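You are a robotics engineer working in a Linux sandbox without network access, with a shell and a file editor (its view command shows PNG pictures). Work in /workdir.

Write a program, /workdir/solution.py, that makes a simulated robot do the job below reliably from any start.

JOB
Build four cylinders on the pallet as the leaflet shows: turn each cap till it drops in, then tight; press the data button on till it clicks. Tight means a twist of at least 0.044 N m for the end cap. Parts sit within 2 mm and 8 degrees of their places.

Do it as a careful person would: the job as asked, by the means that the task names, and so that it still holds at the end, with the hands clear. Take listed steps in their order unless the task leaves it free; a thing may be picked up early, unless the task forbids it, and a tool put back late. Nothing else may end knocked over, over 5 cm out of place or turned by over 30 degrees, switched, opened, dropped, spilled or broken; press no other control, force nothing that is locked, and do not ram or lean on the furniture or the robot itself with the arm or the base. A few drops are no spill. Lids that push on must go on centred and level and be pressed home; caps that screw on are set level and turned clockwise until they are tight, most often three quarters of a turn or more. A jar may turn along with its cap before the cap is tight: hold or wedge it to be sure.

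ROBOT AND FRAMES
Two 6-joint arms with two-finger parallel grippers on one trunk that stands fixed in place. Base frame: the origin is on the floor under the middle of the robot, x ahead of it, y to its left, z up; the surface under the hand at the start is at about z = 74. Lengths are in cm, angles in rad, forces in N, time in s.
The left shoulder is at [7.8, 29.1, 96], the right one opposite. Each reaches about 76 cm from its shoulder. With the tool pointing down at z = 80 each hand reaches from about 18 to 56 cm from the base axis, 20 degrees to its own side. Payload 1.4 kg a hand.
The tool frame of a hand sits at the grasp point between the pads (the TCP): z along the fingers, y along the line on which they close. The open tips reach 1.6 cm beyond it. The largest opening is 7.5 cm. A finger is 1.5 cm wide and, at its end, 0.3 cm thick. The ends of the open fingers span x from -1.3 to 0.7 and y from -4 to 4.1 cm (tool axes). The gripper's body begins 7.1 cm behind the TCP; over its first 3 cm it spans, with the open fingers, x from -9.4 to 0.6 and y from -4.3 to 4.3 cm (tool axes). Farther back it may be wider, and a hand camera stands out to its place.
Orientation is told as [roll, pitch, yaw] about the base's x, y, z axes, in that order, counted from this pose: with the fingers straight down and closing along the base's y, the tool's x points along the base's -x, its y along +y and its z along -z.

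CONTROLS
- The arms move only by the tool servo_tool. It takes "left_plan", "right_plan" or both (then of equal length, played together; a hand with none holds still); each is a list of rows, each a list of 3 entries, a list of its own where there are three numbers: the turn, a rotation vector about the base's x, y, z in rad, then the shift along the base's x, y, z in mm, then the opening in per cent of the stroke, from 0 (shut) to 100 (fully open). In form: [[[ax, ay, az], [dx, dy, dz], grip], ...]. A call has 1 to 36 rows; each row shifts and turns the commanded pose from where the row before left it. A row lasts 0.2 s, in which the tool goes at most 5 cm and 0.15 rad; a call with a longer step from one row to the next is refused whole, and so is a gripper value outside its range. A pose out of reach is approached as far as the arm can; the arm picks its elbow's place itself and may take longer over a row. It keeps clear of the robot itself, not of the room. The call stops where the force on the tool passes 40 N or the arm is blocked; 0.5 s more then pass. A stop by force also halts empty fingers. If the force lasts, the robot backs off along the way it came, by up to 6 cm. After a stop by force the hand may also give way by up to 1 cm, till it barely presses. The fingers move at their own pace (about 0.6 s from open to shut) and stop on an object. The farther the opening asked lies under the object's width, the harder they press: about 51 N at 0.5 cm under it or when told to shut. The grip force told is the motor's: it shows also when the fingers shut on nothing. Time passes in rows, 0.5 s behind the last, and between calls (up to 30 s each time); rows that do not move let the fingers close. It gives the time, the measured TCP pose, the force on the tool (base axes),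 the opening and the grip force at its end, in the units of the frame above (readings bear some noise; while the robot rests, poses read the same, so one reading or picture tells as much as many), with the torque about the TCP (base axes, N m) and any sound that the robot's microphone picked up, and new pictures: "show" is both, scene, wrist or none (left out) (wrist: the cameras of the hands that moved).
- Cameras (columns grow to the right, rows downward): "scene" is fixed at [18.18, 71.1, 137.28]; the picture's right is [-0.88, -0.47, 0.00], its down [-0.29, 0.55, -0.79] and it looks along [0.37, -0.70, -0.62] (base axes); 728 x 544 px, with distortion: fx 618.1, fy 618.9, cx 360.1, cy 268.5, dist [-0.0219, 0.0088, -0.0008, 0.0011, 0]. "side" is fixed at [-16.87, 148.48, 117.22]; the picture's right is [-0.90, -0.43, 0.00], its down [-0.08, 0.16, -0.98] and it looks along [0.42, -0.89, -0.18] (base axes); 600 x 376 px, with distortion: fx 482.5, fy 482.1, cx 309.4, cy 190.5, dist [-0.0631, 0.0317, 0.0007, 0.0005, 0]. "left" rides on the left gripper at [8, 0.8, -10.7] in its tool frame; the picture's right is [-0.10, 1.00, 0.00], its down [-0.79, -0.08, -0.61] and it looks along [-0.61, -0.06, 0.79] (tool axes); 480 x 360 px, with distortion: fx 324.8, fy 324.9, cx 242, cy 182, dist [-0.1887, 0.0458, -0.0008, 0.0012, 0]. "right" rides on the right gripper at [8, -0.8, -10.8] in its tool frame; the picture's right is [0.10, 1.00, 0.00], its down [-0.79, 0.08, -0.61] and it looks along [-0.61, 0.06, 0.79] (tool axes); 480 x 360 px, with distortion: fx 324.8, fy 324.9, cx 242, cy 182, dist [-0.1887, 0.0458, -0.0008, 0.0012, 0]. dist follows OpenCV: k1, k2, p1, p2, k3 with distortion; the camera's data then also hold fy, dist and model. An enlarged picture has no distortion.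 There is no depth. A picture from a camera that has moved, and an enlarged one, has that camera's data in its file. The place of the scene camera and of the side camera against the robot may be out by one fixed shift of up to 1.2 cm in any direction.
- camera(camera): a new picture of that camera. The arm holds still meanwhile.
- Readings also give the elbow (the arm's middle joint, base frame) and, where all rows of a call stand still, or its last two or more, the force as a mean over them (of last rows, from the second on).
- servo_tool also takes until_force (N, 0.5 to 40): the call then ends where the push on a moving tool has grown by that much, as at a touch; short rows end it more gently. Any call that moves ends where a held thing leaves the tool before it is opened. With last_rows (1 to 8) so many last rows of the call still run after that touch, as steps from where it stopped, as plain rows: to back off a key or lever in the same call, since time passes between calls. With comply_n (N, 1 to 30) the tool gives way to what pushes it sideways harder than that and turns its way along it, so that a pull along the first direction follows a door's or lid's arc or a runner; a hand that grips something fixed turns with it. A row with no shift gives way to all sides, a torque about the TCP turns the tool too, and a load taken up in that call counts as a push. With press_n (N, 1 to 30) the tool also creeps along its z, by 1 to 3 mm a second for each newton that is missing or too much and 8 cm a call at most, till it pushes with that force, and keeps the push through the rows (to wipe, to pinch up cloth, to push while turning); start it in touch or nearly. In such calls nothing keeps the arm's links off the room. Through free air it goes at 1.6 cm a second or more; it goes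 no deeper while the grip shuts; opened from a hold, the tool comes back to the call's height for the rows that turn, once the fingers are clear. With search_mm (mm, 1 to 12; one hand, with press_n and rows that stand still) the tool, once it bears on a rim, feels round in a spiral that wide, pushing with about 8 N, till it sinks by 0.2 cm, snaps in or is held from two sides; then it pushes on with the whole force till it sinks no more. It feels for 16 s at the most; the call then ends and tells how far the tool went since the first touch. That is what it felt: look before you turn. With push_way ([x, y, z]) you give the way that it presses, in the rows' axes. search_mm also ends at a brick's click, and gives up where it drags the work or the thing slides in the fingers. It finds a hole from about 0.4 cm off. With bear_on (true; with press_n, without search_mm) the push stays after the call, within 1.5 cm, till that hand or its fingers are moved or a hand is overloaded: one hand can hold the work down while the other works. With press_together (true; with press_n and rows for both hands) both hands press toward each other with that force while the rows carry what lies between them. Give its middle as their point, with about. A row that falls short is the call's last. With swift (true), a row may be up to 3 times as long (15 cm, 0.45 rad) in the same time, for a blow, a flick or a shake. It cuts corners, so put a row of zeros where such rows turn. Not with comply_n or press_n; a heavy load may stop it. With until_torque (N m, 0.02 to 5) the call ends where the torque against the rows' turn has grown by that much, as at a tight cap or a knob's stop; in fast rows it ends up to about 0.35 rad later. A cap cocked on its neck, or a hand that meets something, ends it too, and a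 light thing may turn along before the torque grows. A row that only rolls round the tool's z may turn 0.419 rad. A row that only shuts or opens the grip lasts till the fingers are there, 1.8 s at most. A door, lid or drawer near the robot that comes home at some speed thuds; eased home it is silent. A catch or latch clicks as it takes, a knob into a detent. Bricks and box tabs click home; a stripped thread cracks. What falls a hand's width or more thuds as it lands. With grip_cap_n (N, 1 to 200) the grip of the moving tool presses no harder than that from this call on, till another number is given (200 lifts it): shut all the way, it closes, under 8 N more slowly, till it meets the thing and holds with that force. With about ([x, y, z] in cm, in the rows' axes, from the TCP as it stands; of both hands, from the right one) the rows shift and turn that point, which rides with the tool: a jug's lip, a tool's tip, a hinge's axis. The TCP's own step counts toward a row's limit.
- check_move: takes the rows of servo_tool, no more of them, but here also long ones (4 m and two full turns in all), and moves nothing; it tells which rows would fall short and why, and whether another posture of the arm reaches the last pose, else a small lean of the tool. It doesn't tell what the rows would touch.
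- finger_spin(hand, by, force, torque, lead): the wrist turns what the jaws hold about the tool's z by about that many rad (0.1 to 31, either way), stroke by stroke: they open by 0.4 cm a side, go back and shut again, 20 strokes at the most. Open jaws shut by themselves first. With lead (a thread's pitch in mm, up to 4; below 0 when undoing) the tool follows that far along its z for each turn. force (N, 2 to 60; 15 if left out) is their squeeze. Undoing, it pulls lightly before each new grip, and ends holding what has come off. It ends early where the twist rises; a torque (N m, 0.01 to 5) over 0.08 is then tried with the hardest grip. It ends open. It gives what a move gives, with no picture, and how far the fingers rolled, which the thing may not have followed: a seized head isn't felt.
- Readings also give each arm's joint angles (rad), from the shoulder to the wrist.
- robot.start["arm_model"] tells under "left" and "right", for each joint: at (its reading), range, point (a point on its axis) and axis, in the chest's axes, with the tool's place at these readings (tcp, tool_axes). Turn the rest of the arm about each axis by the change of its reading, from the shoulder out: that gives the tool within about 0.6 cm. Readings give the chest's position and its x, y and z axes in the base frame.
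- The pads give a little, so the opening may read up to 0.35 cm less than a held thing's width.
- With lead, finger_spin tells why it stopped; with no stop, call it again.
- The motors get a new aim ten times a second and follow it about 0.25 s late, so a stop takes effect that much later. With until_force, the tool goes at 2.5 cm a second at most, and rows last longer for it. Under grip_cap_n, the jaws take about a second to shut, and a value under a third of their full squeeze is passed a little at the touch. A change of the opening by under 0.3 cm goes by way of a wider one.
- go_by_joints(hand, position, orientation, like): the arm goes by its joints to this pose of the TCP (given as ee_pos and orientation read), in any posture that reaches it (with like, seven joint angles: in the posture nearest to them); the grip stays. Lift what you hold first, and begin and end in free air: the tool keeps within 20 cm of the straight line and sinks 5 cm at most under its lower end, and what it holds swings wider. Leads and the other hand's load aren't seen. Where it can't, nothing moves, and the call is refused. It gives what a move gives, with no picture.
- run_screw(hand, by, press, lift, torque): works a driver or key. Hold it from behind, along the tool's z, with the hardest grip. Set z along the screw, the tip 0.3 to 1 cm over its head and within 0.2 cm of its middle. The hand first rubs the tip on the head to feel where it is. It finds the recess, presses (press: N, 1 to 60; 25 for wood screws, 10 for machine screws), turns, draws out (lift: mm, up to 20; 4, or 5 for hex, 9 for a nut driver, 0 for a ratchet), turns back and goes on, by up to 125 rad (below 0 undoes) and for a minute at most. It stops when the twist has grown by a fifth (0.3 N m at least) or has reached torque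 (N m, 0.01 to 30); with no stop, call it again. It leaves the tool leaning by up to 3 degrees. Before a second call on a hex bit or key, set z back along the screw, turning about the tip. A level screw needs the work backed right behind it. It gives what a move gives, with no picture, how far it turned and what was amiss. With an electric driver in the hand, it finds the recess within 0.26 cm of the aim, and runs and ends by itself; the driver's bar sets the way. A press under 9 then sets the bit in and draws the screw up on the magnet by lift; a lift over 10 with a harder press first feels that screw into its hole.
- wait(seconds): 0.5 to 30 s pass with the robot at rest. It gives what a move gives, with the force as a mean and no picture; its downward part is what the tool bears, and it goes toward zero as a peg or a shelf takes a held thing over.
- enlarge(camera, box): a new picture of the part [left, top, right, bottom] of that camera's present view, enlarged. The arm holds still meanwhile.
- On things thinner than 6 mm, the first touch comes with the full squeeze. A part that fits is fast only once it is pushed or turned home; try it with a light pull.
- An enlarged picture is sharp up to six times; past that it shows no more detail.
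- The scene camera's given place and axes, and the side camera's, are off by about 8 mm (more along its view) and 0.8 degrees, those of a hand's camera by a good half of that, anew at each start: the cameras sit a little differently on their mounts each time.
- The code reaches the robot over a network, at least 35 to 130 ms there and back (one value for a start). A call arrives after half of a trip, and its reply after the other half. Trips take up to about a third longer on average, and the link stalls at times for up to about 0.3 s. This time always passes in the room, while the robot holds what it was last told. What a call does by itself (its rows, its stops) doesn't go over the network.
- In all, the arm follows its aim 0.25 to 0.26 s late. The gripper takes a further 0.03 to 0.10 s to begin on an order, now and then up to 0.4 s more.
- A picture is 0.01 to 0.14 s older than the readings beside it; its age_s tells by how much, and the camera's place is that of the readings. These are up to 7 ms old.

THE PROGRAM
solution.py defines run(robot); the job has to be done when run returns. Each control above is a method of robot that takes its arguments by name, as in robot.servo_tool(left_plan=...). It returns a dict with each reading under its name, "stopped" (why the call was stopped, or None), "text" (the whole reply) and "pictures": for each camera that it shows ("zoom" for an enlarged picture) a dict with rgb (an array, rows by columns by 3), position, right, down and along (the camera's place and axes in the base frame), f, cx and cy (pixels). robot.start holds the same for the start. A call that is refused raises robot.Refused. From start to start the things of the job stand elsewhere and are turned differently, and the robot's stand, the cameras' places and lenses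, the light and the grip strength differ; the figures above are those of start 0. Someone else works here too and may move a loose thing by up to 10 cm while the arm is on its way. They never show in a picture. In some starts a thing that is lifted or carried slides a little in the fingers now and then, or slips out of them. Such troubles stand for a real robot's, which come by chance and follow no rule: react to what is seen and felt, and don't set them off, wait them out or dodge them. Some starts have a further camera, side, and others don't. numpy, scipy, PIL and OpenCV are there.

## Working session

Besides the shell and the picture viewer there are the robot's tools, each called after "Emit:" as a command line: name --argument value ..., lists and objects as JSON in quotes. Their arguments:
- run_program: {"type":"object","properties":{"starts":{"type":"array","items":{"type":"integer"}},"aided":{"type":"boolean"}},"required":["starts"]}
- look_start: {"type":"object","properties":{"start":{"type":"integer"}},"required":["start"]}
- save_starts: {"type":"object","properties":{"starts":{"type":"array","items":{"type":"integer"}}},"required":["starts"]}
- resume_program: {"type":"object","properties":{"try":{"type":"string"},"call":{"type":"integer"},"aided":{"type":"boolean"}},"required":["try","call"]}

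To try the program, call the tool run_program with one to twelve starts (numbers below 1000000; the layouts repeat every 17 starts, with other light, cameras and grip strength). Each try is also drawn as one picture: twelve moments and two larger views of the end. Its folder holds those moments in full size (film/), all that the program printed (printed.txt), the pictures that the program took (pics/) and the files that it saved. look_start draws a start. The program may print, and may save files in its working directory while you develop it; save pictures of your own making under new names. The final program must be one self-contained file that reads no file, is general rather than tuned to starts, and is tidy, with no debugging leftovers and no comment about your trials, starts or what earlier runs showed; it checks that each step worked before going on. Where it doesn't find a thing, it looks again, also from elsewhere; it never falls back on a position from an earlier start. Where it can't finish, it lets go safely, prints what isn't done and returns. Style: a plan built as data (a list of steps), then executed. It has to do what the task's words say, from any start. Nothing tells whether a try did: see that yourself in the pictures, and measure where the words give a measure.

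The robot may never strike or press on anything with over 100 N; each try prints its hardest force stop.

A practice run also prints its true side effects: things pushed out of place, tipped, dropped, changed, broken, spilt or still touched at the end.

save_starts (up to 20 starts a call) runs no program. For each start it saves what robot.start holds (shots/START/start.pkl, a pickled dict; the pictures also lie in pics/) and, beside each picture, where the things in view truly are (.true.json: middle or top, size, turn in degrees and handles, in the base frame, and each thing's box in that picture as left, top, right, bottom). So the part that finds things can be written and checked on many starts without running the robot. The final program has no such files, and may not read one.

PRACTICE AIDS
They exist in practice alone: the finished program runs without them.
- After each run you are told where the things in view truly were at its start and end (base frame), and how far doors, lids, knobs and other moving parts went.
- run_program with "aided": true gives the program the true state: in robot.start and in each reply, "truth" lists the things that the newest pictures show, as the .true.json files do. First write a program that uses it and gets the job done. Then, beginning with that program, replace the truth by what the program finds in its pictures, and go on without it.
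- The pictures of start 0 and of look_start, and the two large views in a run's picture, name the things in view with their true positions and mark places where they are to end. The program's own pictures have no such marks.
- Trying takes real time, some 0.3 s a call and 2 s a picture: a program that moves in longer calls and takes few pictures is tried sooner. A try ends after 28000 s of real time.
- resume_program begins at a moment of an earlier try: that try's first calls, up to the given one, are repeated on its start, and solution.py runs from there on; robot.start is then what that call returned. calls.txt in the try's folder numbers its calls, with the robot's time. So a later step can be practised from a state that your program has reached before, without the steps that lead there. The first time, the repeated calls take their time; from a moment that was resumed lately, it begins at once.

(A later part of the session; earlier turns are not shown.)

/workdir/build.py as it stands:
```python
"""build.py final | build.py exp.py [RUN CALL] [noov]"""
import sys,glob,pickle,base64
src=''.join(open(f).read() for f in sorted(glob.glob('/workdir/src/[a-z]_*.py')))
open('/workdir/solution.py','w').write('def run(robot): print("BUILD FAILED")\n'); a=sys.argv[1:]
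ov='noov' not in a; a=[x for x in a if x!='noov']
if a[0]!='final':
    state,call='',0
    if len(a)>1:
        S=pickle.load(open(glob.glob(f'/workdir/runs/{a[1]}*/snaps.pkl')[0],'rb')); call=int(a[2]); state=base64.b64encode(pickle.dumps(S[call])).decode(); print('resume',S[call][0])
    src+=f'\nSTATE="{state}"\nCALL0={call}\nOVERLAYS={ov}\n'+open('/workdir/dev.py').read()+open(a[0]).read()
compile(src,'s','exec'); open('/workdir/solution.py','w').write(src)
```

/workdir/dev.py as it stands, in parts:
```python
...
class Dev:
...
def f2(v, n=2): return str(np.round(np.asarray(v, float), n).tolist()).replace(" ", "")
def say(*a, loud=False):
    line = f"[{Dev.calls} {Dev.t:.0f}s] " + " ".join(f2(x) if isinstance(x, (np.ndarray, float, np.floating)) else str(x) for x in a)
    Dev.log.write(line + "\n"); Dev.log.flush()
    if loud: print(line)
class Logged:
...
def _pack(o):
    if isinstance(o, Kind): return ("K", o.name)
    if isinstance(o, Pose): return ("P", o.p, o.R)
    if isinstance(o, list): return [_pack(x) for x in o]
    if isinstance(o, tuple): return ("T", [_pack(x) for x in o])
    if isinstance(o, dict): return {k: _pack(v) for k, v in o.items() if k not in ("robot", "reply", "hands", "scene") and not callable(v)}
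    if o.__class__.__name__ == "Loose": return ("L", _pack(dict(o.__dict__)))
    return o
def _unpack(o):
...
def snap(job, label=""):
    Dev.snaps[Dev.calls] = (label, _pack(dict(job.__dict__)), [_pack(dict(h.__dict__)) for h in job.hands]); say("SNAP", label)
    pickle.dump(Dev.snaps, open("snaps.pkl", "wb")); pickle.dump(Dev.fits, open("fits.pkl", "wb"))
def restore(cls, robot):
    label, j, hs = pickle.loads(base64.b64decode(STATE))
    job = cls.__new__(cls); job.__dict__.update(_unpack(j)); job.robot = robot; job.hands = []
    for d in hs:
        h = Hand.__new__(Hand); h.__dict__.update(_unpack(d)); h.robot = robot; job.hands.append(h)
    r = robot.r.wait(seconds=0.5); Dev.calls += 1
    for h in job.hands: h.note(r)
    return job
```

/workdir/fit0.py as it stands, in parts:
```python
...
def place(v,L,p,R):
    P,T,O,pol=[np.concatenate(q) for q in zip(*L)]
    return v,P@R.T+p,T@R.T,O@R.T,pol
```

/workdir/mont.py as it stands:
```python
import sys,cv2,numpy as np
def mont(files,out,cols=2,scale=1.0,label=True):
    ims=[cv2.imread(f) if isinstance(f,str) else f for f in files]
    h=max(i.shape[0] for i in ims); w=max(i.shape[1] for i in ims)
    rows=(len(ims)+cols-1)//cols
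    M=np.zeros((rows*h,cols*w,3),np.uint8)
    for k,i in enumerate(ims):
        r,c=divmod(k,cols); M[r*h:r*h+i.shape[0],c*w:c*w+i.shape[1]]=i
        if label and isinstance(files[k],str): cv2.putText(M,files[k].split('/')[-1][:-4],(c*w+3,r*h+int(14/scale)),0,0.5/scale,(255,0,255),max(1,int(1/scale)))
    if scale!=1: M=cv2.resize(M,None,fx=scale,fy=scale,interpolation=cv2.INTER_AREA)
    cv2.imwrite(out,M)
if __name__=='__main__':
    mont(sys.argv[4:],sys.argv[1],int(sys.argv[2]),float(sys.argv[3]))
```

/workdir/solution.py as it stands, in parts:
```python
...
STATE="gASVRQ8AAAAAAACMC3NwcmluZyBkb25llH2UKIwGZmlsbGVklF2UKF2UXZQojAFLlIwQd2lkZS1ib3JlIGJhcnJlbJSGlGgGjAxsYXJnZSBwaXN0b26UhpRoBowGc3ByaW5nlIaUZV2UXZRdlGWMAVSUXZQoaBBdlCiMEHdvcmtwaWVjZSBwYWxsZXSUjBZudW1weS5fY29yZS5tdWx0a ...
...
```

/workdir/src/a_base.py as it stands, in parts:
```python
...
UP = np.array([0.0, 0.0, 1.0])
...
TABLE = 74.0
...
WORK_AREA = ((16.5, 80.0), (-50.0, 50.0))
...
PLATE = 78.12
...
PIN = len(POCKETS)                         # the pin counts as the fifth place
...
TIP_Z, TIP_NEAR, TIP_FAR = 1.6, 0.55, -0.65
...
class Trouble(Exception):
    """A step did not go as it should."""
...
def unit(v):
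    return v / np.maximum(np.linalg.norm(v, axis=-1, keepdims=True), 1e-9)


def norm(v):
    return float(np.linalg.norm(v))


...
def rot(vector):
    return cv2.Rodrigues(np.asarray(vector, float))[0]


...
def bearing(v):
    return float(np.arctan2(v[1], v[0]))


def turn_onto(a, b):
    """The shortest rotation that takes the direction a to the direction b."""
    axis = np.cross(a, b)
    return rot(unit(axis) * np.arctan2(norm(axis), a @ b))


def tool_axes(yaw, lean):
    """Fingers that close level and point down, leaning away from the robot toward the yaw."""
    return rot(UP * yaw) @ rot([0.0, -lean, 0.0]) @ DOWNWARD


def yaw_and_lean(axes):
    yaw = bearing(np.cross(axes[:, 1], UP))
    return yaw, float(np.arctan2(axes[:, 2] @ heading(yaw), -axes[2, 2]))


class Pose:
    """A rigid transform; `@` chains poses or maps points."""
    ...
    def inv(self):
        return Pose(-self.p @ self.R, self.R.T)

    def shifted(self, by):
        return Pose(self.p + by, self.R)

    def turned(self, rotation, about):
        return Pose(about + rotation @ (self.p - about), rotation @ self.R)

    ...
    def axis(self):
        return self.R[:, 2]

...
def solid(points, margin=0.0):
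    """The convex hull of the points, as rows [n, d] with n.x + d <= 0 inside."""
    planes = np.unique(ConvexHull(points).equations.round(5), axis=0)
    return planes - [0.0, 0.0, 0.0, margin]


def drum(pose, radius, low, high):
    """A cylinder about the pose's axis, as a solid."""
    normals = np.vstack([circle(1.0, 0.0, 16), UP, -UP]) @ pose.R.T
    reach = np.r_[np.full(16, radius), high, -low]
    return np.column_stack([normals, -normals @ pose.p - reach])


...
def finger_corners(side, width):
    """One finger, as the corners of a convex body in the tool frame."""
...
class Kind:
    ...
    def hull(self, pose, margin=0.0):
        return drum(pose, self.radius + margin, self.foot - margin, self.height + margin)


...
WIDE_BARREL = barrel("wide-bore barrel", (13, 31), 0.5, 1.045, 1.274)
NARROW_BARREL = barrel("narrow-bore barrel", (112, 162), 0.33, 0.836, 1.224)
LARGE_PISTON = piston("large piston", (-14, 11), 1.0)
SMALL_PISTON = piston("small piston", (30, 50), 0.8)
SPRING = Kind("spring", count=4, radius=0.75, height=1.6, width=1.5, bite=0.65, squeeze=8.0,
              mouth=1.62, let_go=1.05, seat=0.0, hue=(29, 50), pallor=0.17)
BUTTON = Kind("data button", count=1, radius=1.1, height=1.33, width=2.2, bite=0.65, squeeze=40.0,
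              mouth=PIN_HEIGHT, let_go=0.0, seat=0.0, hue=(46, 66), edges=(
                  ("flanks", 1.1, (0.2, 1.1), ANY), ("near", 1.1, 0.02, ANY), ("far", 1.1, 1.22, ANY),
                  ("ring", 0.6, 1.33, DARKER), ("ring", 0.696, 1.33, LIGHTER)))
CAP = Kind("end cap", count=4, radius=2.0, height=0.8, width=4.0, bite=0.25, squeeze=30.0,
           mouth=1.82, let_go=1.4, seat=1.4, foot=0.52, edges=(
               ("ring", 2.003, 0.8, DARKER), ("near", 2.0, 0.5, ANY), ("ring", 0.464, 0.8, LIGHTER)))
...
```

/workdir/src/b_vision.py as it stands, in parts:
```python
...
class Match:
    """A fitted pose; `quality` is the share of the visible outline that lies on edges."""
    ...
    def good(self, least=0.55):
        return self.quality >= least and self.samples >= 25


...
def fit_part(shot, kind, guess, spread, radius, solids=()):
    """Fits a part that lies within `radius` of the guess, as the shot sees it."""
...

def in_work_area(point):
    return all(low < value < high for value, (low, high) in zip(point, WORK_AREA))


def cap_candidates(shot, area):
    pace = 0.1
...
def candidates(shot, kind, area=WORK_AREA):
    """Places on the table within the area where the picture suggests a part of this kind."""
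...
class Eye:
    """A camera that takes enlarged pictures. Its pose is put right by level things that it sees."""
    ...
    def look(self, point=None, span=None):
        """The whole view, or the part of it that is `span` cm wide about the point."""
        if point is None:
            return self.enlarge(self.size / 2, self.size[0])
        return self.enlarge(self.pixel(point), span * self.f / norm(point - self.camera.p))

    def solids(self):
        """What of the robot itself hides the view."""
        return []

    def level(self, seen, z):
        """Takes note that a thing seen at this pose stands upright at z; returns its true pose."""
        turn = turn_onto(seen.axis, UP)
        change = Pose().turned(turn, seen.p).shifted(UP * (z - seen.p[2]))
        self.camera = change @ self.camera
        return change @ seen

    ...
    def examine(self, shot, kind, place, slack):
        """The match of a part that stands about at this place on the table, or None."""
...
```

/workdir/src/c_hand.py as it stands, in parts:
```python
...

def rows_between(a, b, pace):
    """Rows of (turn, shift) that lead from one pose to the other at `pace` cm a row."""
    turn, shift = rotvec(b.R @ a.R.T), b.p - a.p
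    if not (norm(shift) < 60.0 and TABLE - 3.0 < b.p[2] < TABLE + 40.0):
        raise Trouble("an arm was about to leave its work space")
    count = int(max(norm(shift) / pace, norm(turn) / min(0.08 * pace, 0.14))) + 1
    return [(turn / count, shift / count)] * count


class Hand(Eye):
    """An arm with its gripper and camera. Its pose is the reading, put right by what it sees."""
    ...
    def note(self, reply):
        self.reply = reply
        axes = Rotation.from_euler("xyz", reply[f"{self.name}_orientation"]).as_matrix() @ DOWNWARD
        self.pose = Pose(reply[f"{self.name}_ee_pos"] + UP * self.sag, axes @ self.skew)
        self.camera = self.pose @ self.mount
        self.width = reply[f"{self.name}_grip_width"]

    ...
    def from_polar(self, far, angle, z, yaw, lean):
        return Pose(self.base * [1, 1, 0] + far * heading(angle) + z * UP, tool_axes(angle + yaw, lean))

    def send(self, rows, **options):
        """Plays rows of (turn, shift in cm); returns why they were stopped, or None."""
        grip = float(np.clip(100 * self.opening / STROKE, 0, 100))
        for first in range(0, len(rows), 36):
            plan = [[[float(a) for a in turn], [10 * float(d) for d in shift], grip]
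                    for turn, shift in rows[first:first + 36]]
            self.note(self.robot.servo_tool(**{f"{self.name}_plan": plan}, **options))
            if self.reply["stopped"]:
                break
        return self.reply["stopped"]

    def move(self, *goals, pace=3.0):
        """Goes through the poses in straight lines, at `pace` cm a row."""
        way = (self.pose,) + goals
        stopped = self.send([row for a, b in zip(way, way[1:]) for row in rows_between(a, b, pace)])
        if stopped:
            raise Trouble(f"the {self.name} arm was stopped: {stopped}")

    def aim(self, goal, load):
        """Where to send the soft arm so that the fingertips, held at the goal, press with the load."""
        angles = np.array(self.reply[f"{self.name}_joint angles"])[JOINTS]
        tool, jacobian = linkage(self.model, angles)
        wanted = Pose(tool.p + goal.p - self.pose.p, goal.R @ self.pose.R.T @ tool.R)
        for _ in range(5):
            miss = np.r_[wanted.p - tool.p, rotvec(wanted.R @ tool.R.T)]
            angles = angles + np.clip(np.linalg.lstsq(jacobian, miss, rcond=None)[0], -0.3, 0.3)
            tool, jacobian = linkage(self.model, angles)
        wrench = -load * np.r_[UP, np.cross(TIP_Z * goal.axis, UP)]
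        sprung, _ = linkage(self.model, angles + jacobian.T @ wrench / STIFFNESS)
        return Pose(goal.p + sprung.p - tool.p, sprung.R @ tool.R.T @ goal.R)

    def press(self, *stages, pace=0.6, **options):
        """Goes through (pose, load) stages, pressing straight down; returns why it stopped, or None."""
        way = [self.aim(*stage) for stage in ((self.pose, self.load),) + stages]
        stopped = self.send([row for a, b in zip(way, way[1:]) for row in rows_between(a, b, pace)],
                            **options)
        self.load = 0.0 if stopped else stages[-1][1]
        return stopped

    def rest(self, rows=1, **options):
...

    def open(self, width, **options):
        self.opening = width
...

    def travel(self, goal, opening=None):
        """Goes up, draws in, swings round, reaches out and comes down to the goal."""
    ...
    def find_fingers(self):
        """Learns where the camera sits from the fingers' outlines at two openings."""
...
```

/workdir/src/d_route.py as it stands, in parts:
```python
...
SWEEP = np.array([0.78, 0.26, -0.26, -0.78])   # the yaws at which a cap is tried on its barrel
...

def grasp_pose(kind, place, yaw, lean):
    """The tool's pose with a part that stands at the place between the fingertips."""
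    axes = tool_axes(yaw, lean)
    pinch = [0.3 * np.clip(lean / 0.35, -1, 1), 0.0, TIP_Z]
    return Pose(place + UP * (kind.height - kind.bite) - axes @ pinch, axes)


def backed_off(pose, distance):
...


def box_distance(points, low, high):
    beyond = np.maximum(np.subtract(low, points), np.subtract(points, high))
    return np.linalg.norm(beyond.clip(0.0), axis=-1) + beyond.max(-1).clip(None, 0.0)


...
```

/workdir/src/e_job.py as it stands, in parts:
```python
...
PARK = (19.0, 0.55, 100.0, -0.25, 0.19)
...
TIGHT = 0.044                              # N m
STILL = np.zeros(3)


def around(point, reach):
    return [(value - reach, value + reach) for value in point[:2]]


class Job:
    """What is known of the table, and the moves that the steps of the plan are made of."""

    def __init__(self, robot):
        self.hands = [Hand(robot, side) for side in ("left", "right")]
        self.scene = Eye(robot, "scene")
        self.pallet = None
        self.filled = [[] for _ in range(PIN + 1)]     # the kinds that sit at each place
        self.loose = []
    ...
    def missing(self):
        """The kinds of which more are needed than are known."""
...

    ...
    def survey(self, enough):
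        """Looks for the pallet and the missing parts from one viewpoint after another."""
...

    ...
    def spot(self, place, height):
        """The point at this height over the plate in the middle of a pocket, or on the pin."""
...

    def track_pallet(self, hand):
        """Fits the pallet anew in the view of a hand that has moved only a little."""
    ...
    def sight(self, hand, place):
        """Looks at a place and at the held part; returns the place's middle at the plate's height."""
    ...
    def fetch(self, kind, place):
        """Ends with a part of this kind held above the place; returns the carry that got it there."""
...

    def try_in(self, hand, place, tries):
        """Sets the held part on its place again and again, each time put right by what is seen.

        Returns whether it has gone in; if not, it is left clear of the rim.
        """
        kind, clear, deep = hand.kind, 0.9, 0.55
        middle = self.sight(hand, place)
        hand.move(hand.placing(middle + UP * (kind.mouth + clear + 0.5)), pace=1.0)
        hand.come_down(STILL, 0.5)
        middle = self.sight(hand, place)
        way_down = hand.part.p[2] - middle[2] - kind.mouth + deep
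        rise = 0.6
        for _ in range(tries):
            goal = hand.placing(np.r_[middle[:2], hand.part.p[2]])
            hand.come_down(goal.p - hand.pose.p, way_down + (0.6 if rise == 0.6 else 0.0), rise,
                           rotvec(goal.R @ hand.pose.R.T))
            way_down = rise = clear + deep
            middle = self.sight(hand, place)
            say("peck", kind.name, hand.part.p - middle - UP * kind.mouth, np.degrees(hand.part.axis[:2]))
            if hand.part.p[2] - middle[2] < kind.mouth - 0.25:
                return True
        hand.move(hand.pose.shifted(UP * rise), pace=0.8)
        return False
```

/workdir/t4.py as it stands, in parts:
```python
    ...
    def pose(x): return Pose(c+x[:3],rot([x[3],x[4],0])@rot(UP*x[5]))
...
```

```bash
cd /workdir; python3 - <<'E'
s=open('src/c_hand.py').read()
s=s.replace('''    def send(self''','''    def mirrored(self, far, angle, z, yaw, lean):
        """This hand's counterpart of a pose of the left hand."""
        return self.from_polar(far, self.sign * angle, z, self.sign * yaw, lean)

    def send(self''')
s=s.replace('''    def aim(self''','''    def dip(self, goal, rise, fall):
        """Rises, moves as from here to the goal, and comes down, always from the same side.

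        Coming the same way each time leaves the joints' friction the same, so small moves are true.
        """
        out = unit((self.pose.p - self.base) * [1, 1, 0])
        top = goal.shifted(UP * rise)
        self.move(self.pose.shifted(UP * rise), top.shifted(0.3 * (np.cross(UP, out) - out)),
                  top.shifted(-0.4 * UP), top.shifted(-fall * UP), pace=0.7)

    def aim(self''')
s+='''
    def find_part(self, kind, place):
        """The pose of a part of this kind that stands on the table near the place, or None."""
        for span, reach in ((8.0 + 2.6 * kind.radius, 3.5), (None, 13.0)):
            shot = self.look(place + UP * kind.height / 2 if span else None, span)
            near = sorted(candidates(shot, kind, around(place, reach)), key=lambda other: norm(other - place))
            for other in near[:4] + [place] * bool(span):
                match = self.examine(shot, kind, other, 0.6)
                if match:
                    return self.level(match.pose, TABLE)
        return None

    def grasp(self, kind, seen, yaw, lean):
        """Closes in on a part that was seen from the hover, grips it and lifts it."""
        gap = kind.bite + 0.9
        self.move(backed_off(grasp_pose(kind, seen.p, yaw, lean), gap), pace=1.2)
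        shot = self.look(seen.p + UP * kind.height / 2, 3.0 + 2.6 * kind.radius)
        match = fit_part(shot, kind, seen, [0.3, 0.3, 0.3, 0.02, 0.02, 1.0], 0.5, self.solids())
        if not match.good():
            raise Trouble(f"the {kind.name} was lost from sight")
        seen = self.level(match.pose, seen.p[2])
        goal = grasp_pose(kind, seen.p, yaw, lean)
        self.move(goal, pace=0.8)
        if norm(goal.p - self.pose.p) > 0.2:
            self.dip(goal, 1.0, 1.0)
        say("grasp err", self.pose.p - goal.p)
        if norm(goal.p - self.pose.p) > 0.45:
            raise Trouble(f"the fingers did not get round the {kind.name}")
        self.opening = 0.0
        self.rest(6, grip_cap_n=kind.squeeze)
        self.kind, self.grip = kind, self.pose.inv() @ seen
        self.move(backed_off(self.pose, 2.5), pace=1.0)
        self.check_hold()

    def check_hold(self, shot=None):
        """Makes sure that the part is still held, and sees how it lies in the fingers."""
        kind = self.kind
        if not -0.5 < self.width - kind.width < 0.4:
            raise Trouble(f"the {kind.name} is not in the fingers")
        shot = shot or self.look(self.part @ (UP * kind.height / 2), 3.0 + 2.6 * kind.radius)
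        match = Match(self.part)
        for radius in (0.3, 0.9):
            if not match.good(0.7):
                match = max(match, fit_part(shot, kind, self.part, [radius] * 3 + [0.06, 0.06, 1.0], radius,
                                            self.fingers()), key=lambda m: m.quality)
        if not match.good(0.45):
            raise Trouble(f"the {kind.name} is not seen in the fingers")
        self.grip = self.pose.inv() @ match.pose
        say("grip", self.grip @ (UP * (kind.height - kind.bite)), self.grip.axis, self.width)

    def placing(self, point):
        """The tool's pose at which the held part stands upright on the point."""
        part = self.part
        return self.pose.turned(turn_onto(part.axis, UP), part.p).shifted(point - part.p)

    def release(self):
        self.opening, self.kind = self.width + 1.0, None
        self.rest(4)
'''
s=s.replace('''    def solids(self):
        bodies = [solid(self.pose @ body, 0.04) for side in (1, -1)
                  for body in finger_corners(side, self.width)]
        return bodies + ([self.kind.hull(self.part, 0.04)] if self.kind else [])
''','''    def fingers(self):
        return [solid(self.pose @ body, 0.04) for side in (1, -1) for body in finger_corners(side, self.width)]

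    def solids(self):
        return self.fingers() + ([self.kind.hull(self.part, 0.04)] if self.kind else [])
''')
r=open('src/d_route.py').read()
a=r.index('def grasp_pose'); b=r.index('def box_distance')
s=s.replace('def rows_between(', r[a:b]+'def rows_between('); r=r[:a]+r[b:]
open('src/d_route.py','w').write(r); open('src/c_hand.py','w').write(s)
s=open('src/e_job.py').read()
a=s.index('def around('); b=s.index('class Job')
v=open('src/b_vision.py').read(); v=v.replace('''def in_work_area(point):
    return all(low < value < high for value, (low, high) in zip(point, WORK_AREA))


''',s[a:b]); open('src/b_vision.py','w').write(v)
s=s[:a]+s[b:]
s=s.replace('STILL = np.zeros(3)\n','')
s=s[:s.index('    def try_in')]+'''    def try_in(self, hand, place, tries, turn=0.0):
        """Sets the held part on its place again and again, each time put right by what is seen.

        Returns whether it has gone in; if not, it is left clear of the rim.
        """
        kind, above, below = hand.kind, 1.3, 0.55
        middle = self.sight(hand, place)
        goal = middle + UP * (kind.mouth + 0.6)
        hand.dip(hand.placing(goal).turned(rot(UP * turn), goal), 0.9, 0.9)
        middle = self.sight(hand, place)
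        rise = middle[2] + kind.mouth + above - hand.part.p[2]
        say("hover", kind.name, hand.part.p - middle - UP * kind.mouth, np.degrees(hand.part.axis[:2]))
        for _ in range(tries):
            hand.dip(hand.placing(np.r_[middle[:2], hand.part.p[2]]), rise, above + below)
            rise = above + below
            middle = self.sight(hand, place)
            off = hand.part.p - middle - UP * kind.mouth
            say("peck", kind.name, off, np.degrees(hand.part.axis[:2]), tr(middle), loud=True)
            if off[2] < -0.25:
                return True
            if kind is CAP and norm(off[:2]) < 0.05:
                break
        hand.move(hand.pose.shifted(UP * (rise + 0.6)), pace=0.8)
        return False

    def let_go(self, hand, place):
        """Lowers the part that has gone in, opens the fingers and draws them away."""
        kind = hand.kind
        hand.move(hand.pose.shifted(UP * min(0.0, PLATE + kind.let_go - hand.part.p[2])), pace=0.4)
        hand.release()
        hand.move(hand.pose.shifted(UP * 3.0), pace=0.8)
        self.filled[place].append(kind)

    def inspect(self, hand, place):
        """How the last part of a place sits: its pose, or None if it is not seen there."""
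        kind = self.filled[place][-1]
        self.track_pallet(hand)
        home = Pose(self.spot(place, kind.seat))
        shot = hand.look(home @ (UP * kind.height), 7.0)
        solids = hand.solids() + [drum(self.pallet, 20.0, -3.0, 0.0)]
        if kind.width < 2.0:
            solids.append(drum(Pose(self.spot(place, 0.0)), 2.0, 0.0, 1.0))
        match = fit_part(shot, kind, home, [0.1, 0.1, 0.4, 0.04, 0.04, 1.0], 0.5, solids)
        say("inspect", kind.name, match.pose.p - home.p, np.degrees(match.pose.axis[:2]), match.quality, match.samples, tr(home.p), loud=True)
        return match.pose if match.good(0.5) else None

    def touch_pose(self, hand, place, yaw, lean):
        """Brings the fingertips over the middle of a place's top part; returns their pose on it."""
        kind, axes = self.filled[place][-1], tool_axes(yaw, lean)
        tips = axes @ [TIP_NEAR if lean > 0 else TIP_FAR, 0.0, TIP_Z + 0.05]
        top = self.spot(place, kind.seat + kind.height)
        for height in (1.6, 0.7):
            hand.dip(Pose(top + UP * height - tips, axes), 0.8, 0.8)
            seen = self.inspect(hand, place)
            if seen is None:
                raise Trouble(f"the {kind.name} is not on its place")
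            top = seen @ (UP * kind.height)
        return Pose(top - tips, axes), top

    def stroke(self, hand, place, lean, load, **options):
        """Presses both fingertips on the cap and turns them clockwise; returns why that stopped."""
        yaw = bearing(self.spot(place, 0.0) - hand.base) + 0.5
        touch, top = self.touch_pose(hand, place, yaw, lean)
        hand.press((touch.shifted(UP * 0.5), 0.0), (touch, 0.0), (touch, load))
        say("pressed", hand.pose.p - touch.p, hand.reply[hand.name + "_force"], loud=True)
        arc = [touch.turned(rot(-UP * angle), top) for angle in np.linspace(0.2, 1.0, 5)]
        stopped = hand.press(*((pose, load) for pose in arc), pace=0.9, **options)
        say("turned", np.degrees(yaw - yaw_and_lean(hand.pose.R)[0]), hand.pose.p - arc[-1].p, hand.reply[hand.name + "_force"], hand.reply[hand.name + "_wrist_torque"], tr(top), stopped, loud=True)
        hand.press((hand.pose, 0.0), (hand.pose.shifted(UP * 1.8), 0.0))
        return stopped

    # ---- the steps

    def prepare(self, step):
        for hand in self.hands:
            hand.travel(hand.mirrored(*PARK))
            if not (hand.find_fingers() or hand.find_fingers()):
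                print(f"the {hand.name} hand's fingers were not made out; its camera is taken as given")
        self.survey(lambda: not self.missing())
        if self.pallet is None:
            raise Trouble("the pallet was not found")

    def press_on(self, step):
        way = self.fetch(step.kind, step.place)
        hand = way.hand
        if not self.try_in(hand, step.place, 10):
            raise Trouble("the data button would not go on its pin")
        self.let_go(hand, step.place)
        hand.opening = 0.6
        for load in (10.0, 18.0, 28.0):
            touch, top = self.touch_pose(hand, step.place, way.put, way.lean)
            hand.press((touch.shifted(UP * 0.5), 0.0), (touch, 0.0), (touch, load))
            say("pressed", hand.pose.p - touch.p, hand.reply[hand.name + "_force"], extra(hand), loud=True)
            hand.press((hand.pose, 0.0), (hand.pose.shifted(UP * 1.8), 0.0))
        self.inspect(hand, step.place)

    def set_in(self, step):
        hand = self.fetch(step.kind, step.place).hand
        if not self.try_in(hand, step.place, 10):
            raise Trouble(f"the {step.kind.name} would not go in")
        self.let_go(hand, step.place)
        self.inspect(hand, step.place)

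    def lock_on(self, step):
        way = self.fetch(step.kind, step.place)
        hand = way.hand
        swings = np.r_[SWEEP, (SWEEP[:0:-1] + SWEEP[-2::-1]) / 2, SWEEP]
        if not any(self.try_in(hand, step.place, 3, turn) for turn in np.diff(swings, prepend=SWEEP[0])):
            raise Trouble("the end cap would not drop in")
        self.let_go(hand, step.place)
        hand.opening = 2.4
        for load in (7.0, 10.0):
            self.stroke(hand, step.place, way.lean, load)
        self.stroke(hand, step.place, way.lean, 14.0, until_torque=0.06)
        self.inspect(hand, step.place)


@dataclass(frozen=True)
class Step:
    action: object
    kind: Kind = None
    place: int = None

    def __str__(self):
        if self.kind is None:
            return "find the pallet and the parts"
        return f"{self.kind.name} on the pin" if self.place == PIN else f"{self.kind.name} at pocket {self.place + 1}"


BARRELS = (WIDE_BARREL, WIDE_BARREL, NARROW_BARREL, NARROW_BARREL)
PISTONS = (LARGE_PISTON, LARGE_PISTON, SMALL_PISTON, SMALL_PISTON)
FAR_FIRST = (0, 2, 3, 1)
PLAN = ([Step(Job.prepare), Step(Job.press_on, BUTTON, PIN)]
        + [Step(Job.set_in, BARRELS[pocket], pocket) for pocket in FAR_FIRST]
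        + [Step(Job.set_in, PISTONS[pocket], pocket) for pocket in FAR_FIRST]
        + [Step(Job.set_in, SPRING, pocket) for pocket in FAR_FIRST]
        + [Step(Job.lock_on, CAP, pocket) for pocket in FAR_FIRST])
'''
open('src/e_job.py','w').write(s)
d=open('dev.py').read()
d=d[:d.index('def restore(')]+'''def restore(cls, robot):
    label, j, hs, sc = pickle.loads(base64.b64decode(STATE))
    job = cls.__new__(cls); job.__dict__.update(_unpack(j)); job.hands = []
    for d in hs:
        h = Hand.__new__(Hand); h.__dict__.update(_unpack(d)); h.robot = robot; job.hands.append(h)
    job.scene = Eye.__new__(Eye); job.scene.__dict__.update(_unpack(sc)); job.scene.robot = robot
    job.busy = None if job.busy is None else job.hands[job.busy]
    r = robot.r.wait(seconds=0.5); Dev.calls += 1
    for h in job.hands: h.note(r)
    return job, label
def things():
    T = Dev.truth or []; return T['things'] if isinstance(T, dict) else T
def tr(near):
    return ' '.join(f"{t['name'].split()[-1]} z{t['centre'][2]} y{t['yaw']:.0f} t{t['tilt']}" for t in things() if norm(np.array(t['centre'][:2]) - near[:2]) < 2.9 and t['centre'][2] > 77 and ('cap' in t['name'] or 'barrel' in t['name']))
def extra(h): return ' | '.join(l for l in h.reply['text'].split('\\n') if not l.startswith(("t:", "left_", "right_", "chest", "left j", "right j", "truth")))[:250]
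'''
d=d.replace('''[_pack(dict(h.__dict__)) for h in job.hands]); say''','''[_pack(dict(h.__dict__)) for h in job.hands], _pack(dict(job.scene.__dict__))); say''').replace('''    if isinstance(o, Pose): return ("P"''','''    if isinstance(o, Hand): return int(o.name == "right")
    if isinstance(o, Pose): return ("P"''')
open('dev.py','w').write(d)
E
cat > y1.py <<'E'
LAST=18
def run(robot):
    import traceback
    robot=Logged(robot); Dev.most=1600; Dev.longest=3000
    job,first=restore(Job,robot) if STATE else (Job(robot),0)
    try:
        for n in range(first,LAST):
            snap(job,n); say('STEP',n,PLAN[n],loud=True); PLAN[n].action(job,PLAN[n])
            if n==0: say('pallet',job.pallet.p,[k.name for k in job.missing()],' '.join(f"{p.kind.name[:3]}{f2(p.place[:2],0)}" for p in job.loose),loud=True)
    except Trouble as t: say('TROUBLE',t,loud=True)
    finally: snap(job,LAST); say('real',time.monotonic()-Dev.began,'cpu',time.process_time(),loud=True)
E
sed -i 's/^LAST=.*/LAST=3/' y1.py; python3 build.py y1.py
```

```text
(no output)
```

Emit:
run_program --starts '[1]' --aided true

```text
start 1: the program ran to its end; ended at 44 s after 92 calls; force stops 0; side effects: none; picture: runs/025_start1/film.png
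truly, at the start (base frame, cm): workpiece pallet middle [38.8, 2.5, 76.4], turned 180.0 degrees; wide-bore barrel middle [59.3, 31.4, 75.2], turned 114.0 degrees; large piston middle [27.4, 3.2, 75.1], turned -11.0 degrees; coil spring middle [41.3, -16.9, 74.8], turned -116.0 degrees; narrow-bore barrel middle [49.9, -1.1, 75.2], turned -154.0 degrees; small piston middle [31.2, 21.0, 75.1], turned -62.0 degrees; coil spring middle [24.6, 10.5, 74.8], turned -156.0 degrees; wide-bore barrel middle [39.2, 24.8, 75.2], turned 6.0 degrees; large piston middle [35.5, 16.1, 75.1], turned -171.0 degrees; coil spring middle [52.3, -24.5, 74.8], turned -53.0 degrees; narrow-bore barrel middle [31.3, 35.1, 75.2], turned 41.0 degrees; small piston middle [48.7, 14.5, 75.1], turned -66.0 degrees; coil spring middle [24.4, -4.3, 74.8], turned -3.0 degrees; end cap middle [41.7, -29.7, 74.4], turned 56.0 degrees; end cap middle [25.6, -10.3, 74.4], turned 16.0 degrees; end cap middle [27.9, -26.3, 74.4], turned 64.0 degrees
truly, at the end (base frame, cm): workpiece pallet middle [38.8, 2.5, 76.4], turned 180.0 degrees; wide-bore barrel middle [59.3, 31.4, 75.2], turned 114.0 degrees; large piston middle [27.4, 3.2, 75.1], turned -11.0 degrees; coil spring middle [41.3, -16.9, 74.8], turned -116.0 degrees; narrow-bore barrel middle [49.9, -1.1, 75.2], turned -154.0 degrees; small piston middle [31.2, 21.0, 75.1], turned -62.0 degrees; coil spring middle [24.6, 10.5, 74.8], turned -156.0 degrees; wide-bore barrel middle [39.2, 24.8, 75.2], turned 6.0 degrees; large piston middle [35.5, 16.1, 75.1], turned -171.0 degrees; coil spring middle [52.3, -24.5, 74.8], turned -53.0 degrees; narrow-bore barrel middle [31.3, 35.1, 75.2], turned 41.0 degrees; small piston middle [48.7,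 14.5, 75.1], turned -66.0 degrees; coil spring middle [24.4, -4.3, 74.8], turned -3.0 degrees; end cap middle [41.7, -29.7, 74.4], turned 56.0 degrees; end cap middle [25.6, -10.3, 74.4], turned 16.0 degrees; end cap middle [27.9, -26.3, 74.4], turned 64.0 degrees
[0 0s] STEP 0 find the pallet and the parts
[88 34s] pallet [38.67,2.12,78.12] [] wid[39.0,24.0] nar[50.0,-1.0] lar[27.0,3.0] lar[35.0,16.0] sma[41.0,-17.0] sma[24.0,10.0] sma[31.0,20.0] sma[48.0,14.0] end[41.0,-12.0] dat[19.0,-22.0] spr[24.0,-5.0] end[26.0,-11.0] end[28.0,-26.0] wid[59.0,31.0] spr[52.0,-24.0] end[42.0,-30.0] nar[31.0,34.0] spr[27.0,8.0] spr[46.0,-22.0]
[88 34s] STEP 1 data button on the pin
[92 44s] TROUBLE the data button is not where it was seen
[92 44s] real 94.52 cpu 23.07
```

```bash
cd /workdir; cut -c1-170 runs/025_start1/log.txt | grep -v "q 0.[0-4]" | head -120; ls runs/025_start1 | wc -l
```

```text
[0 0s] SNAP 0
[0 0s] STEP 0 find the pallet and the parts
[1 3s]     l 13 d [-9.84,29.09,2.61] w [0.03,-0.16,0.3] -> [22.25,40.08,100.01] F [0.9,-0.3,0.3] T [0.0,0.01,0.01] g 7.5 0.1  
[2 4s]     l 2 d [0.0,0.0,0.0] w [0.0,0.0,0.0] -> [22.26,40.04,100.04] F [1.5,0.3,0.3] T [0.02,0.0,-0.01] g 7.01 0.1  
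[4 6s]     l 2 d [0.0,0.0,0.0] w [0.0,0.0,0.0] -> [22.27,40.02,100.02] F [0.9,0.7,0.3] T [0.01,-0.01,-0.02] g 1.98 0.0  
[6 9s]     r 13 d [-9.76,-30.47,2.6] w [-0.04,-0.19,-0.3] -> [22.14,-39.97,99.85] F [0.9,-1.5,0.8] T [0.12,0.04,0.07] g 7.5 0.0  
[7 10s]     r 2 d [0.0,0.0,0.0] w [0.0,0.0,0.0] -> [22.12,-40.01,99.87] F [1.3,0.2,0.2] T [-0.01,0.03,0.01] g 7.01 0.1  
[9 12s]     r 2 d [0.0,0.0,0.0] w [0.0,0.0,0.0] -> [22.14,-39.95,99.94] F [1.0,-1.0,0.6] T [0.01,0.01,0.01] g 1.98 0.1  
[12 12s]   fit 12 pallet [38.67,2.13,76.68] moved [-0.48,-0.67,-1.44] yaw 0.25 tilt [0.4,0.2] q 0.97 328
[12 12s]   fit 12 pallet [38.67,2.12,76.67] moved [-0.0,-0.01,-0.01] yaw 0.25 tilt [0.5,0.2] q 0.97 328
[13 12s]   fit 13 wide-bore barrel [39.13,24.28,74.3] moved [0.19,0.11,0.3] tilt [-0.2,-0.2] q 0.96 172
[13 12s]   fit 13 narrow-bore barrel [49.84,-1.13,74.56] moved [0.18,0.39,0.56] tilt [-0.3,0.1] q 0.98 167
[14 12s]   fit 14 large piston [27.03,2.44,73.31] moved [-0.61,-0.53,-0.69] tilt [-0.0,-0.1] q 0.96 80
[15 12s]   fit 15 large piston [35.18,15.47,73.75] moved [-0.34,-0.24,-0.25] tilt [-0.0,-0.2] q 0.95 80
[16 12s]   fit 16 small piston [41.12,-17.25,73.83] moved [-0.28,-0.48,-0.17] tilt [0.8,1.6] q 0.57 76
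[16 12s]   fit 16 small piston [41.06,-17.37,73.66] moved [-0.06,-0.12,-0.18] tilt [0.8,1.6] q 0.59 76
[17 12s]   fit 17 small piston [24.69,10.11,74.18] moved [-0.02,0.01,0.18] tilt [-0.2,1.6] q 0.55 76
[17 12s]   fit 17 small piston [24.54,10.08,74.1] moved [-0.15,-0.02,-0.07] tilt [2.0,2.5] q 0.57 76
[18 12s]   fit 18 small piston [30.35,20.1,72.67] moved [-0.89,-0.47,-1.33] tilt [1.0,0.5] q 0.96 76
[19 12s]   fit 19 small piston [48.15,13.7,73.01] moved [-0.4,-0.51,-0.99] tilt [-0.0,-0.0] q 0.91 76
[19 12s]   fit 13 end cap [40.41,-12.63,73.7] moved [0.01,-0.25,-0.3] tilt [0.4,-0.2] q 0.83 102
[21 12s]   fit 21 data button [18.72,-22.56,73.52] moved [-0.2,-0.15,-0.48] tilt [-0.2,0.3] q 0.99 109
[22 12s]   fit 22 spring [24.73,-4.4,74.44] moved [0.12,0.17,0.44] tilt [0.1,-0.2] q 0.83 160
[30 12s]   fit 20 end cap [25.51,-10.72,73.7] moved [-0.09,-0.04,-0.3] tilt [0.3,0.0] q 0.88 102
[30 12s]   fit 20 end cap [27.82,-26.76,73.57] moved [-0.18,-0.39,-0.43] tilt [0.5,-0.1] q 0.89 102
[31 12s]   fit 31 wide-bore barrel [58.8,30.83,73.87] moved [0.05,0.1,-0.13] tilt [-0.4,-1.0] q 0.95 170
[42 12s]   fit 42 spring [52.32,-24.0,74.61] moved [0.18,0.72,0.61] tilt [0.1,0.2] q 0.84 160
[50 12s]   fit 43 end cap [41.56,-30.2,73.44] moved [-0.24,-0.52,-0.56] tilt [0.3,0.0] q 0.9 102
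[52 12s]   fit 52 narrow-bore barrel [31.37,34.42,74.6] moved [0.44,0.02,0.6] tilt [0.2,-0.0] q 0.96 167
[67 34s]     l 9 d [5.35,-20.45,-0.02] w [-0.01,-0.11,-0.75] -> [27.46,19.67,100.01] F [-0.4,0.8,0.8] T [0.01,0.09,0.01] g 7.5 0.1  
[76 34s]   fit 76 spring [26.2,9.02,75.31] moved [-0.15,0.76,1.31] tilt [-3.6,1.4] q 0.78 160
[79 34s]   fit 79 spring [45.76,-21.67,74.18] moved [-0.38,0.49,0.18] tilt [2.2,-4.3] q 0.56 160
[79 34s]   fit 79 spring [45.57,-21.35,74.4] moved [-0.19,0.32,0.22] tilt [2.3,-5.0] q 0.56 160
[88 34s] pallet [38.67,2.12,78.12] [] wid[39.0,24.0] nar[50.0,-1.0] lar[27.0,3.0] lar[35.0,16.0] sma[41.0,-17.0] sma[24.0,10.0] sma[31.0,20.0] sma[48.0,14.0] end[41.0,-12
[88 34s] SNAP 1
[88 34s] STEP 1 data button on the pin
[89 41s]     l 9 d [-5.25,20.27,-0.01] w [0.01,0.1,0.74] -> [22.31,39.72,99.95] F [-0.1,-0.4,0.0] T [0.03,0.01,0.0] g 7.5 0.0  
[90 44s]     r 11 d [-2.49,17.77,-18.68] w [0.05,0.38,0.34] -> [19.77,-22.22,81.43] F [0.8,-1.2,2.9] T [-0.07,0.08,0.05] g 3.78 0.1  
[92 44s] TROUBLE the data button is not where it was seen
[92 44s] SNAP 3
[92 44s] real 94.52 cpu 23.07
81
```

```bash
cd /workdir; tail -12 runs/025_start1/log.txt | cut -c1-170; ls runs/025_start1/pics | tail -8; python3 mont.py view/a.png 3 0.9 $(ls runs/025_start1/pics/*.png | tail -2) runs/025_start1/o091*.jpg
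```

```text
[88 34s]   fit 88 spring [51.92,-34.07,73.94] moved [0.05,-0.05,-0.06] tilt [-0.1,1.4] q 0.19 160
[88 34s]   fit 88 spring [51.87,-34.11,73.91] moved [-0.05,-0.04,-0.03] tilt [0.6,1.9] q 0.18 160
[88 34s] pallet [38.67,2.12,78.12] [] wid[39.0,24.0] nar[50.0,-1.0] lar[27.0,3.0] lar[35.0,16.0] sma[41.0,-17.0] sma[24.0,10.0] sma[31.0,20.0] sma[48.0,14.0] end[41.0,-12
[88 34s] SNAP 1
[88 34s] STEP 1 data button on the pin
[89 41s]     l 9 d [-5.25,20.27,-0.01] w [0.01,0.1,0.74] -> [22.31,39.72,99.95] F [-0.1,-0.4,0.0] T [0.03,0.01,0.0] g 7.5 0.0  
[90 44s]     r 11 d [-2.49,17.77,-18.68] w [0.05,0.38,0.34] -> [19.77,-22.22,81.43] F [0.8,-1.2,2.9] T [-0.07,0.08,0.05] g 3.78 0.1  
[91 44s]   fit 91 data button [18.44,-22.15,74.22] moved [-0.56,0.05,0.22] tilt [0.3,0.1] q 0.25 109
[91 44s]   fit 91 data button [18.4,-22.16,74.32] moved [-0.04,-0.0,0.09] tilt [0.8,0.1] q 0.25 109
[92 44s] TROUBLE the data button is not where it was seen
[92 44s] SNAP 3
[92 44s] real 94.52 cpu 23.07
093_zoom.json
093_zoom.png
094_zoom.json
094_zoom.png
098_zoom.json
098_zoom.png
099_zoom.json
099_zoom.png
```

View /workdir/view/a.png

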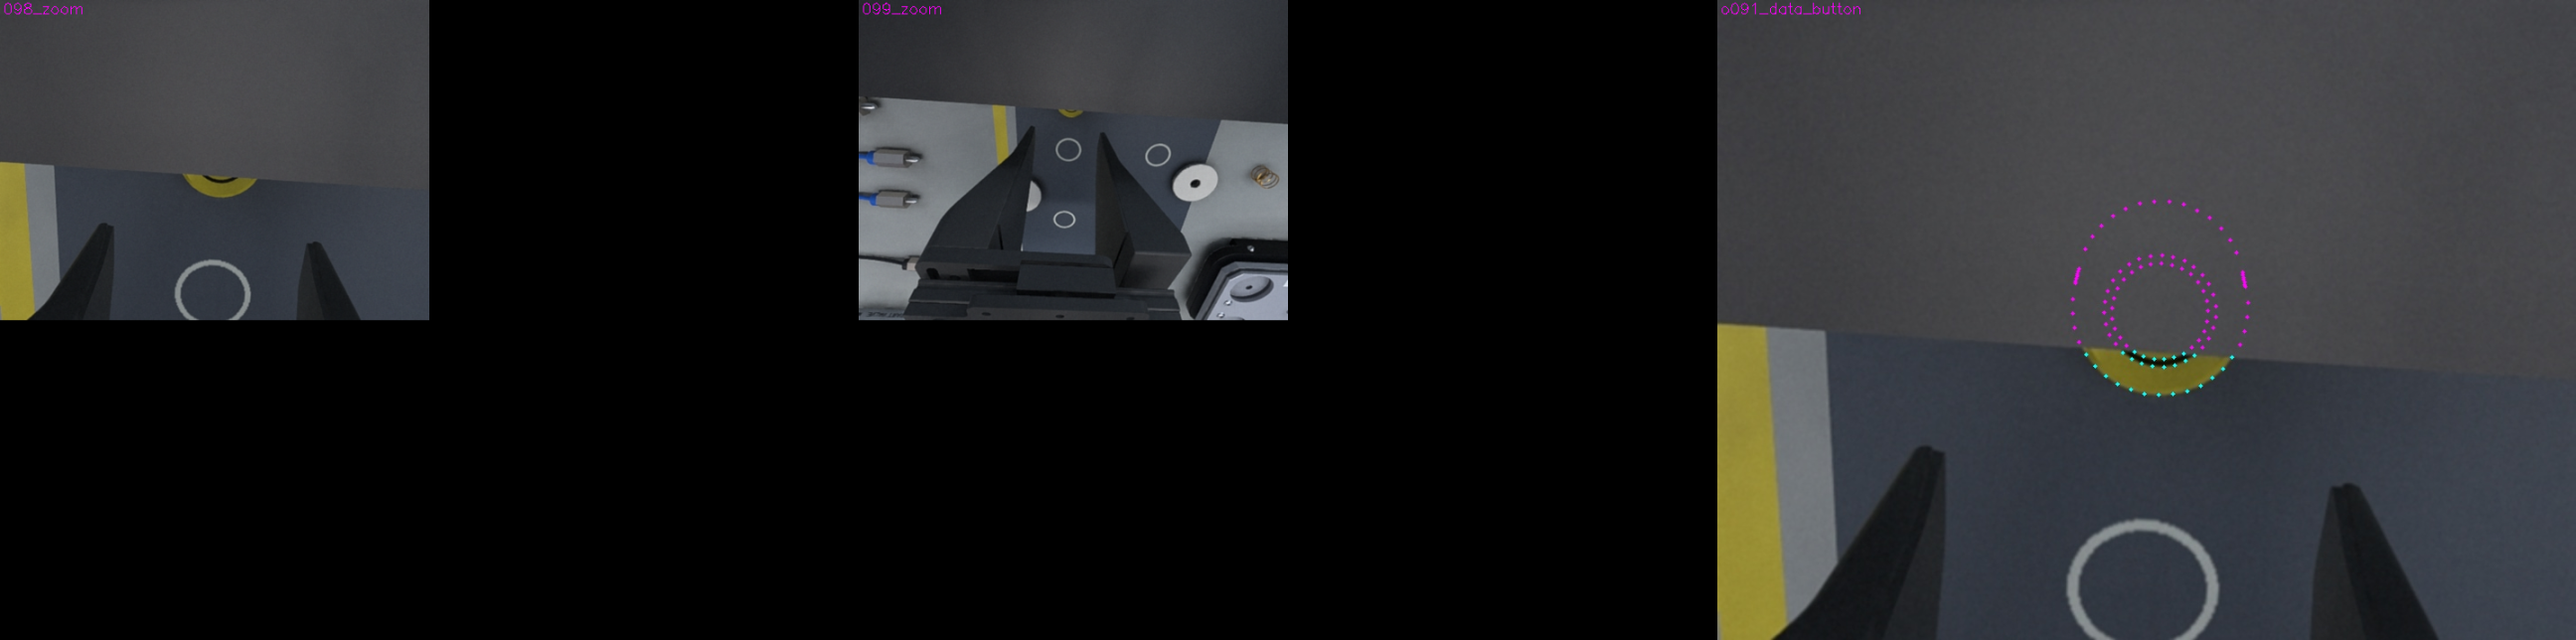

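```bash
cd /workdir; grep -n "pallet" runs/025_start1/log.txt | cut -c1-170 | sed -n 4,14p; head -c 600 runs/025_start1/calls.txt; ls runs/025_start1/pics/*.png | wc -l; ls runs/025_start1/*pallet*; python3 mont.py view/a.png 3 0.5 $(ls runs/025_start1/o06[89]*pallet*.jpg runs/025_start1/o07*pallet*.jpg| head -3)
```

```text
113:[69 34s]   fit 69 pallet [42.36,-0.65,77.77] moved [0.36,-0.3,-0.35] yaw 2.35 tilt [-2.6,1.9] q 0.22 271
114:[69 34s]   fit 69 pallet [42.43,-0.71,77.73] moved [0.07,-0.07,-0.04] yaw 1.72 tilt [-3.3,2.2] q 0.24 271
115:[70 34s]   fit 70 pallet [43.87,2.62,78.27] moved [-0.08,0.12,0.15] yaw 31.24 tilt [-0.5,-0.6] q 0.27 294
116:[70 34s]   fit 70 pallet [43.92,2.66,78.24] moved [0.05,0.04,-0.03] yaw 31.91 tilt [-0.7,-1.1] q 0.27 297
117:[71 34s]   fit 71 pallet [39.02,-0.88,77.64] moved [0.32,-0.38,-0.48] yaw 34.1 tilt [1.5,0.1] q 0.22 296
118:[71 34s]   fit 71 pallet [39.08,-0.91,77.57] moved [0.05,-0.03,-0.07] yaw 34.13 tilt [2.2,0.4] q 0.24 296
119:[72 34s]   fit 72 pallet [71.88,3.36,78.2] moved [-0.27,0.11,0.08] yaw 44.95 tilt [0.5,-1.2] q 0.3 328
120:[72 34s]   fit 72 pallet [71.84,3.37,78.21] moved [-0.04,0.01,0.02] yaw 44.93 tilt [0.6,-1.3] q 0.31 328
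144:[88 34s] pallet [38.67,2.12,78.12] [] wid[39.0,24.0] nar[50.0,-1.0] lar[27.0,3.0] lar[35.0,16.0] sma[41.0,-17.0] sma[24.0,10.0] sma[31.0,20.0] sma[48.0,14.0] end[41.0
1 3.2 s servo_tool
2 4.3 s servo_tool
3 4.4 s enlarge
4 5.7 s servo_tool
5 5.8 s enlarge
6 9.0 s servo_tool
7 10.1 s servo_tool
8 10.2 s enlarge
9 11.5 s servo_tool
10 11.6 s enlarge
11 11.7 s enlarge
12 12.2 s enlarge
13 12.4 s enlarge
14 12.7 s enlarge
15 12.8 s enlarge
16 12.9 s enlarge
17 13.2 s enlarge
18 13.4 s enlarge
19 13.5 s enlarge
20 14.0 s enlarge
21 14.1 s enlarge
22 14.2 s enlarge
23 14.5 s enlarge
24 14.9 s enlarge
25 15.2 s enlarge
26 15.6 s enlarge
27 16.0 s enlarge
28 16.4 s enlarge
29 16.8 s enlarge
30 17.1 s enlarge
31 17.9 s enlarge
32 18.1 s enlarge
33 18.5 s enlarge
34 87
runs/025_start1/o012_pallet.jpg
runs/025_start1/o069_pallet.jpg
runs/025_start1/o070_pallet.jpg
runs/025_start1/o071_pallet.jpg
runs/025_start1/o072_pallet.jpg
```

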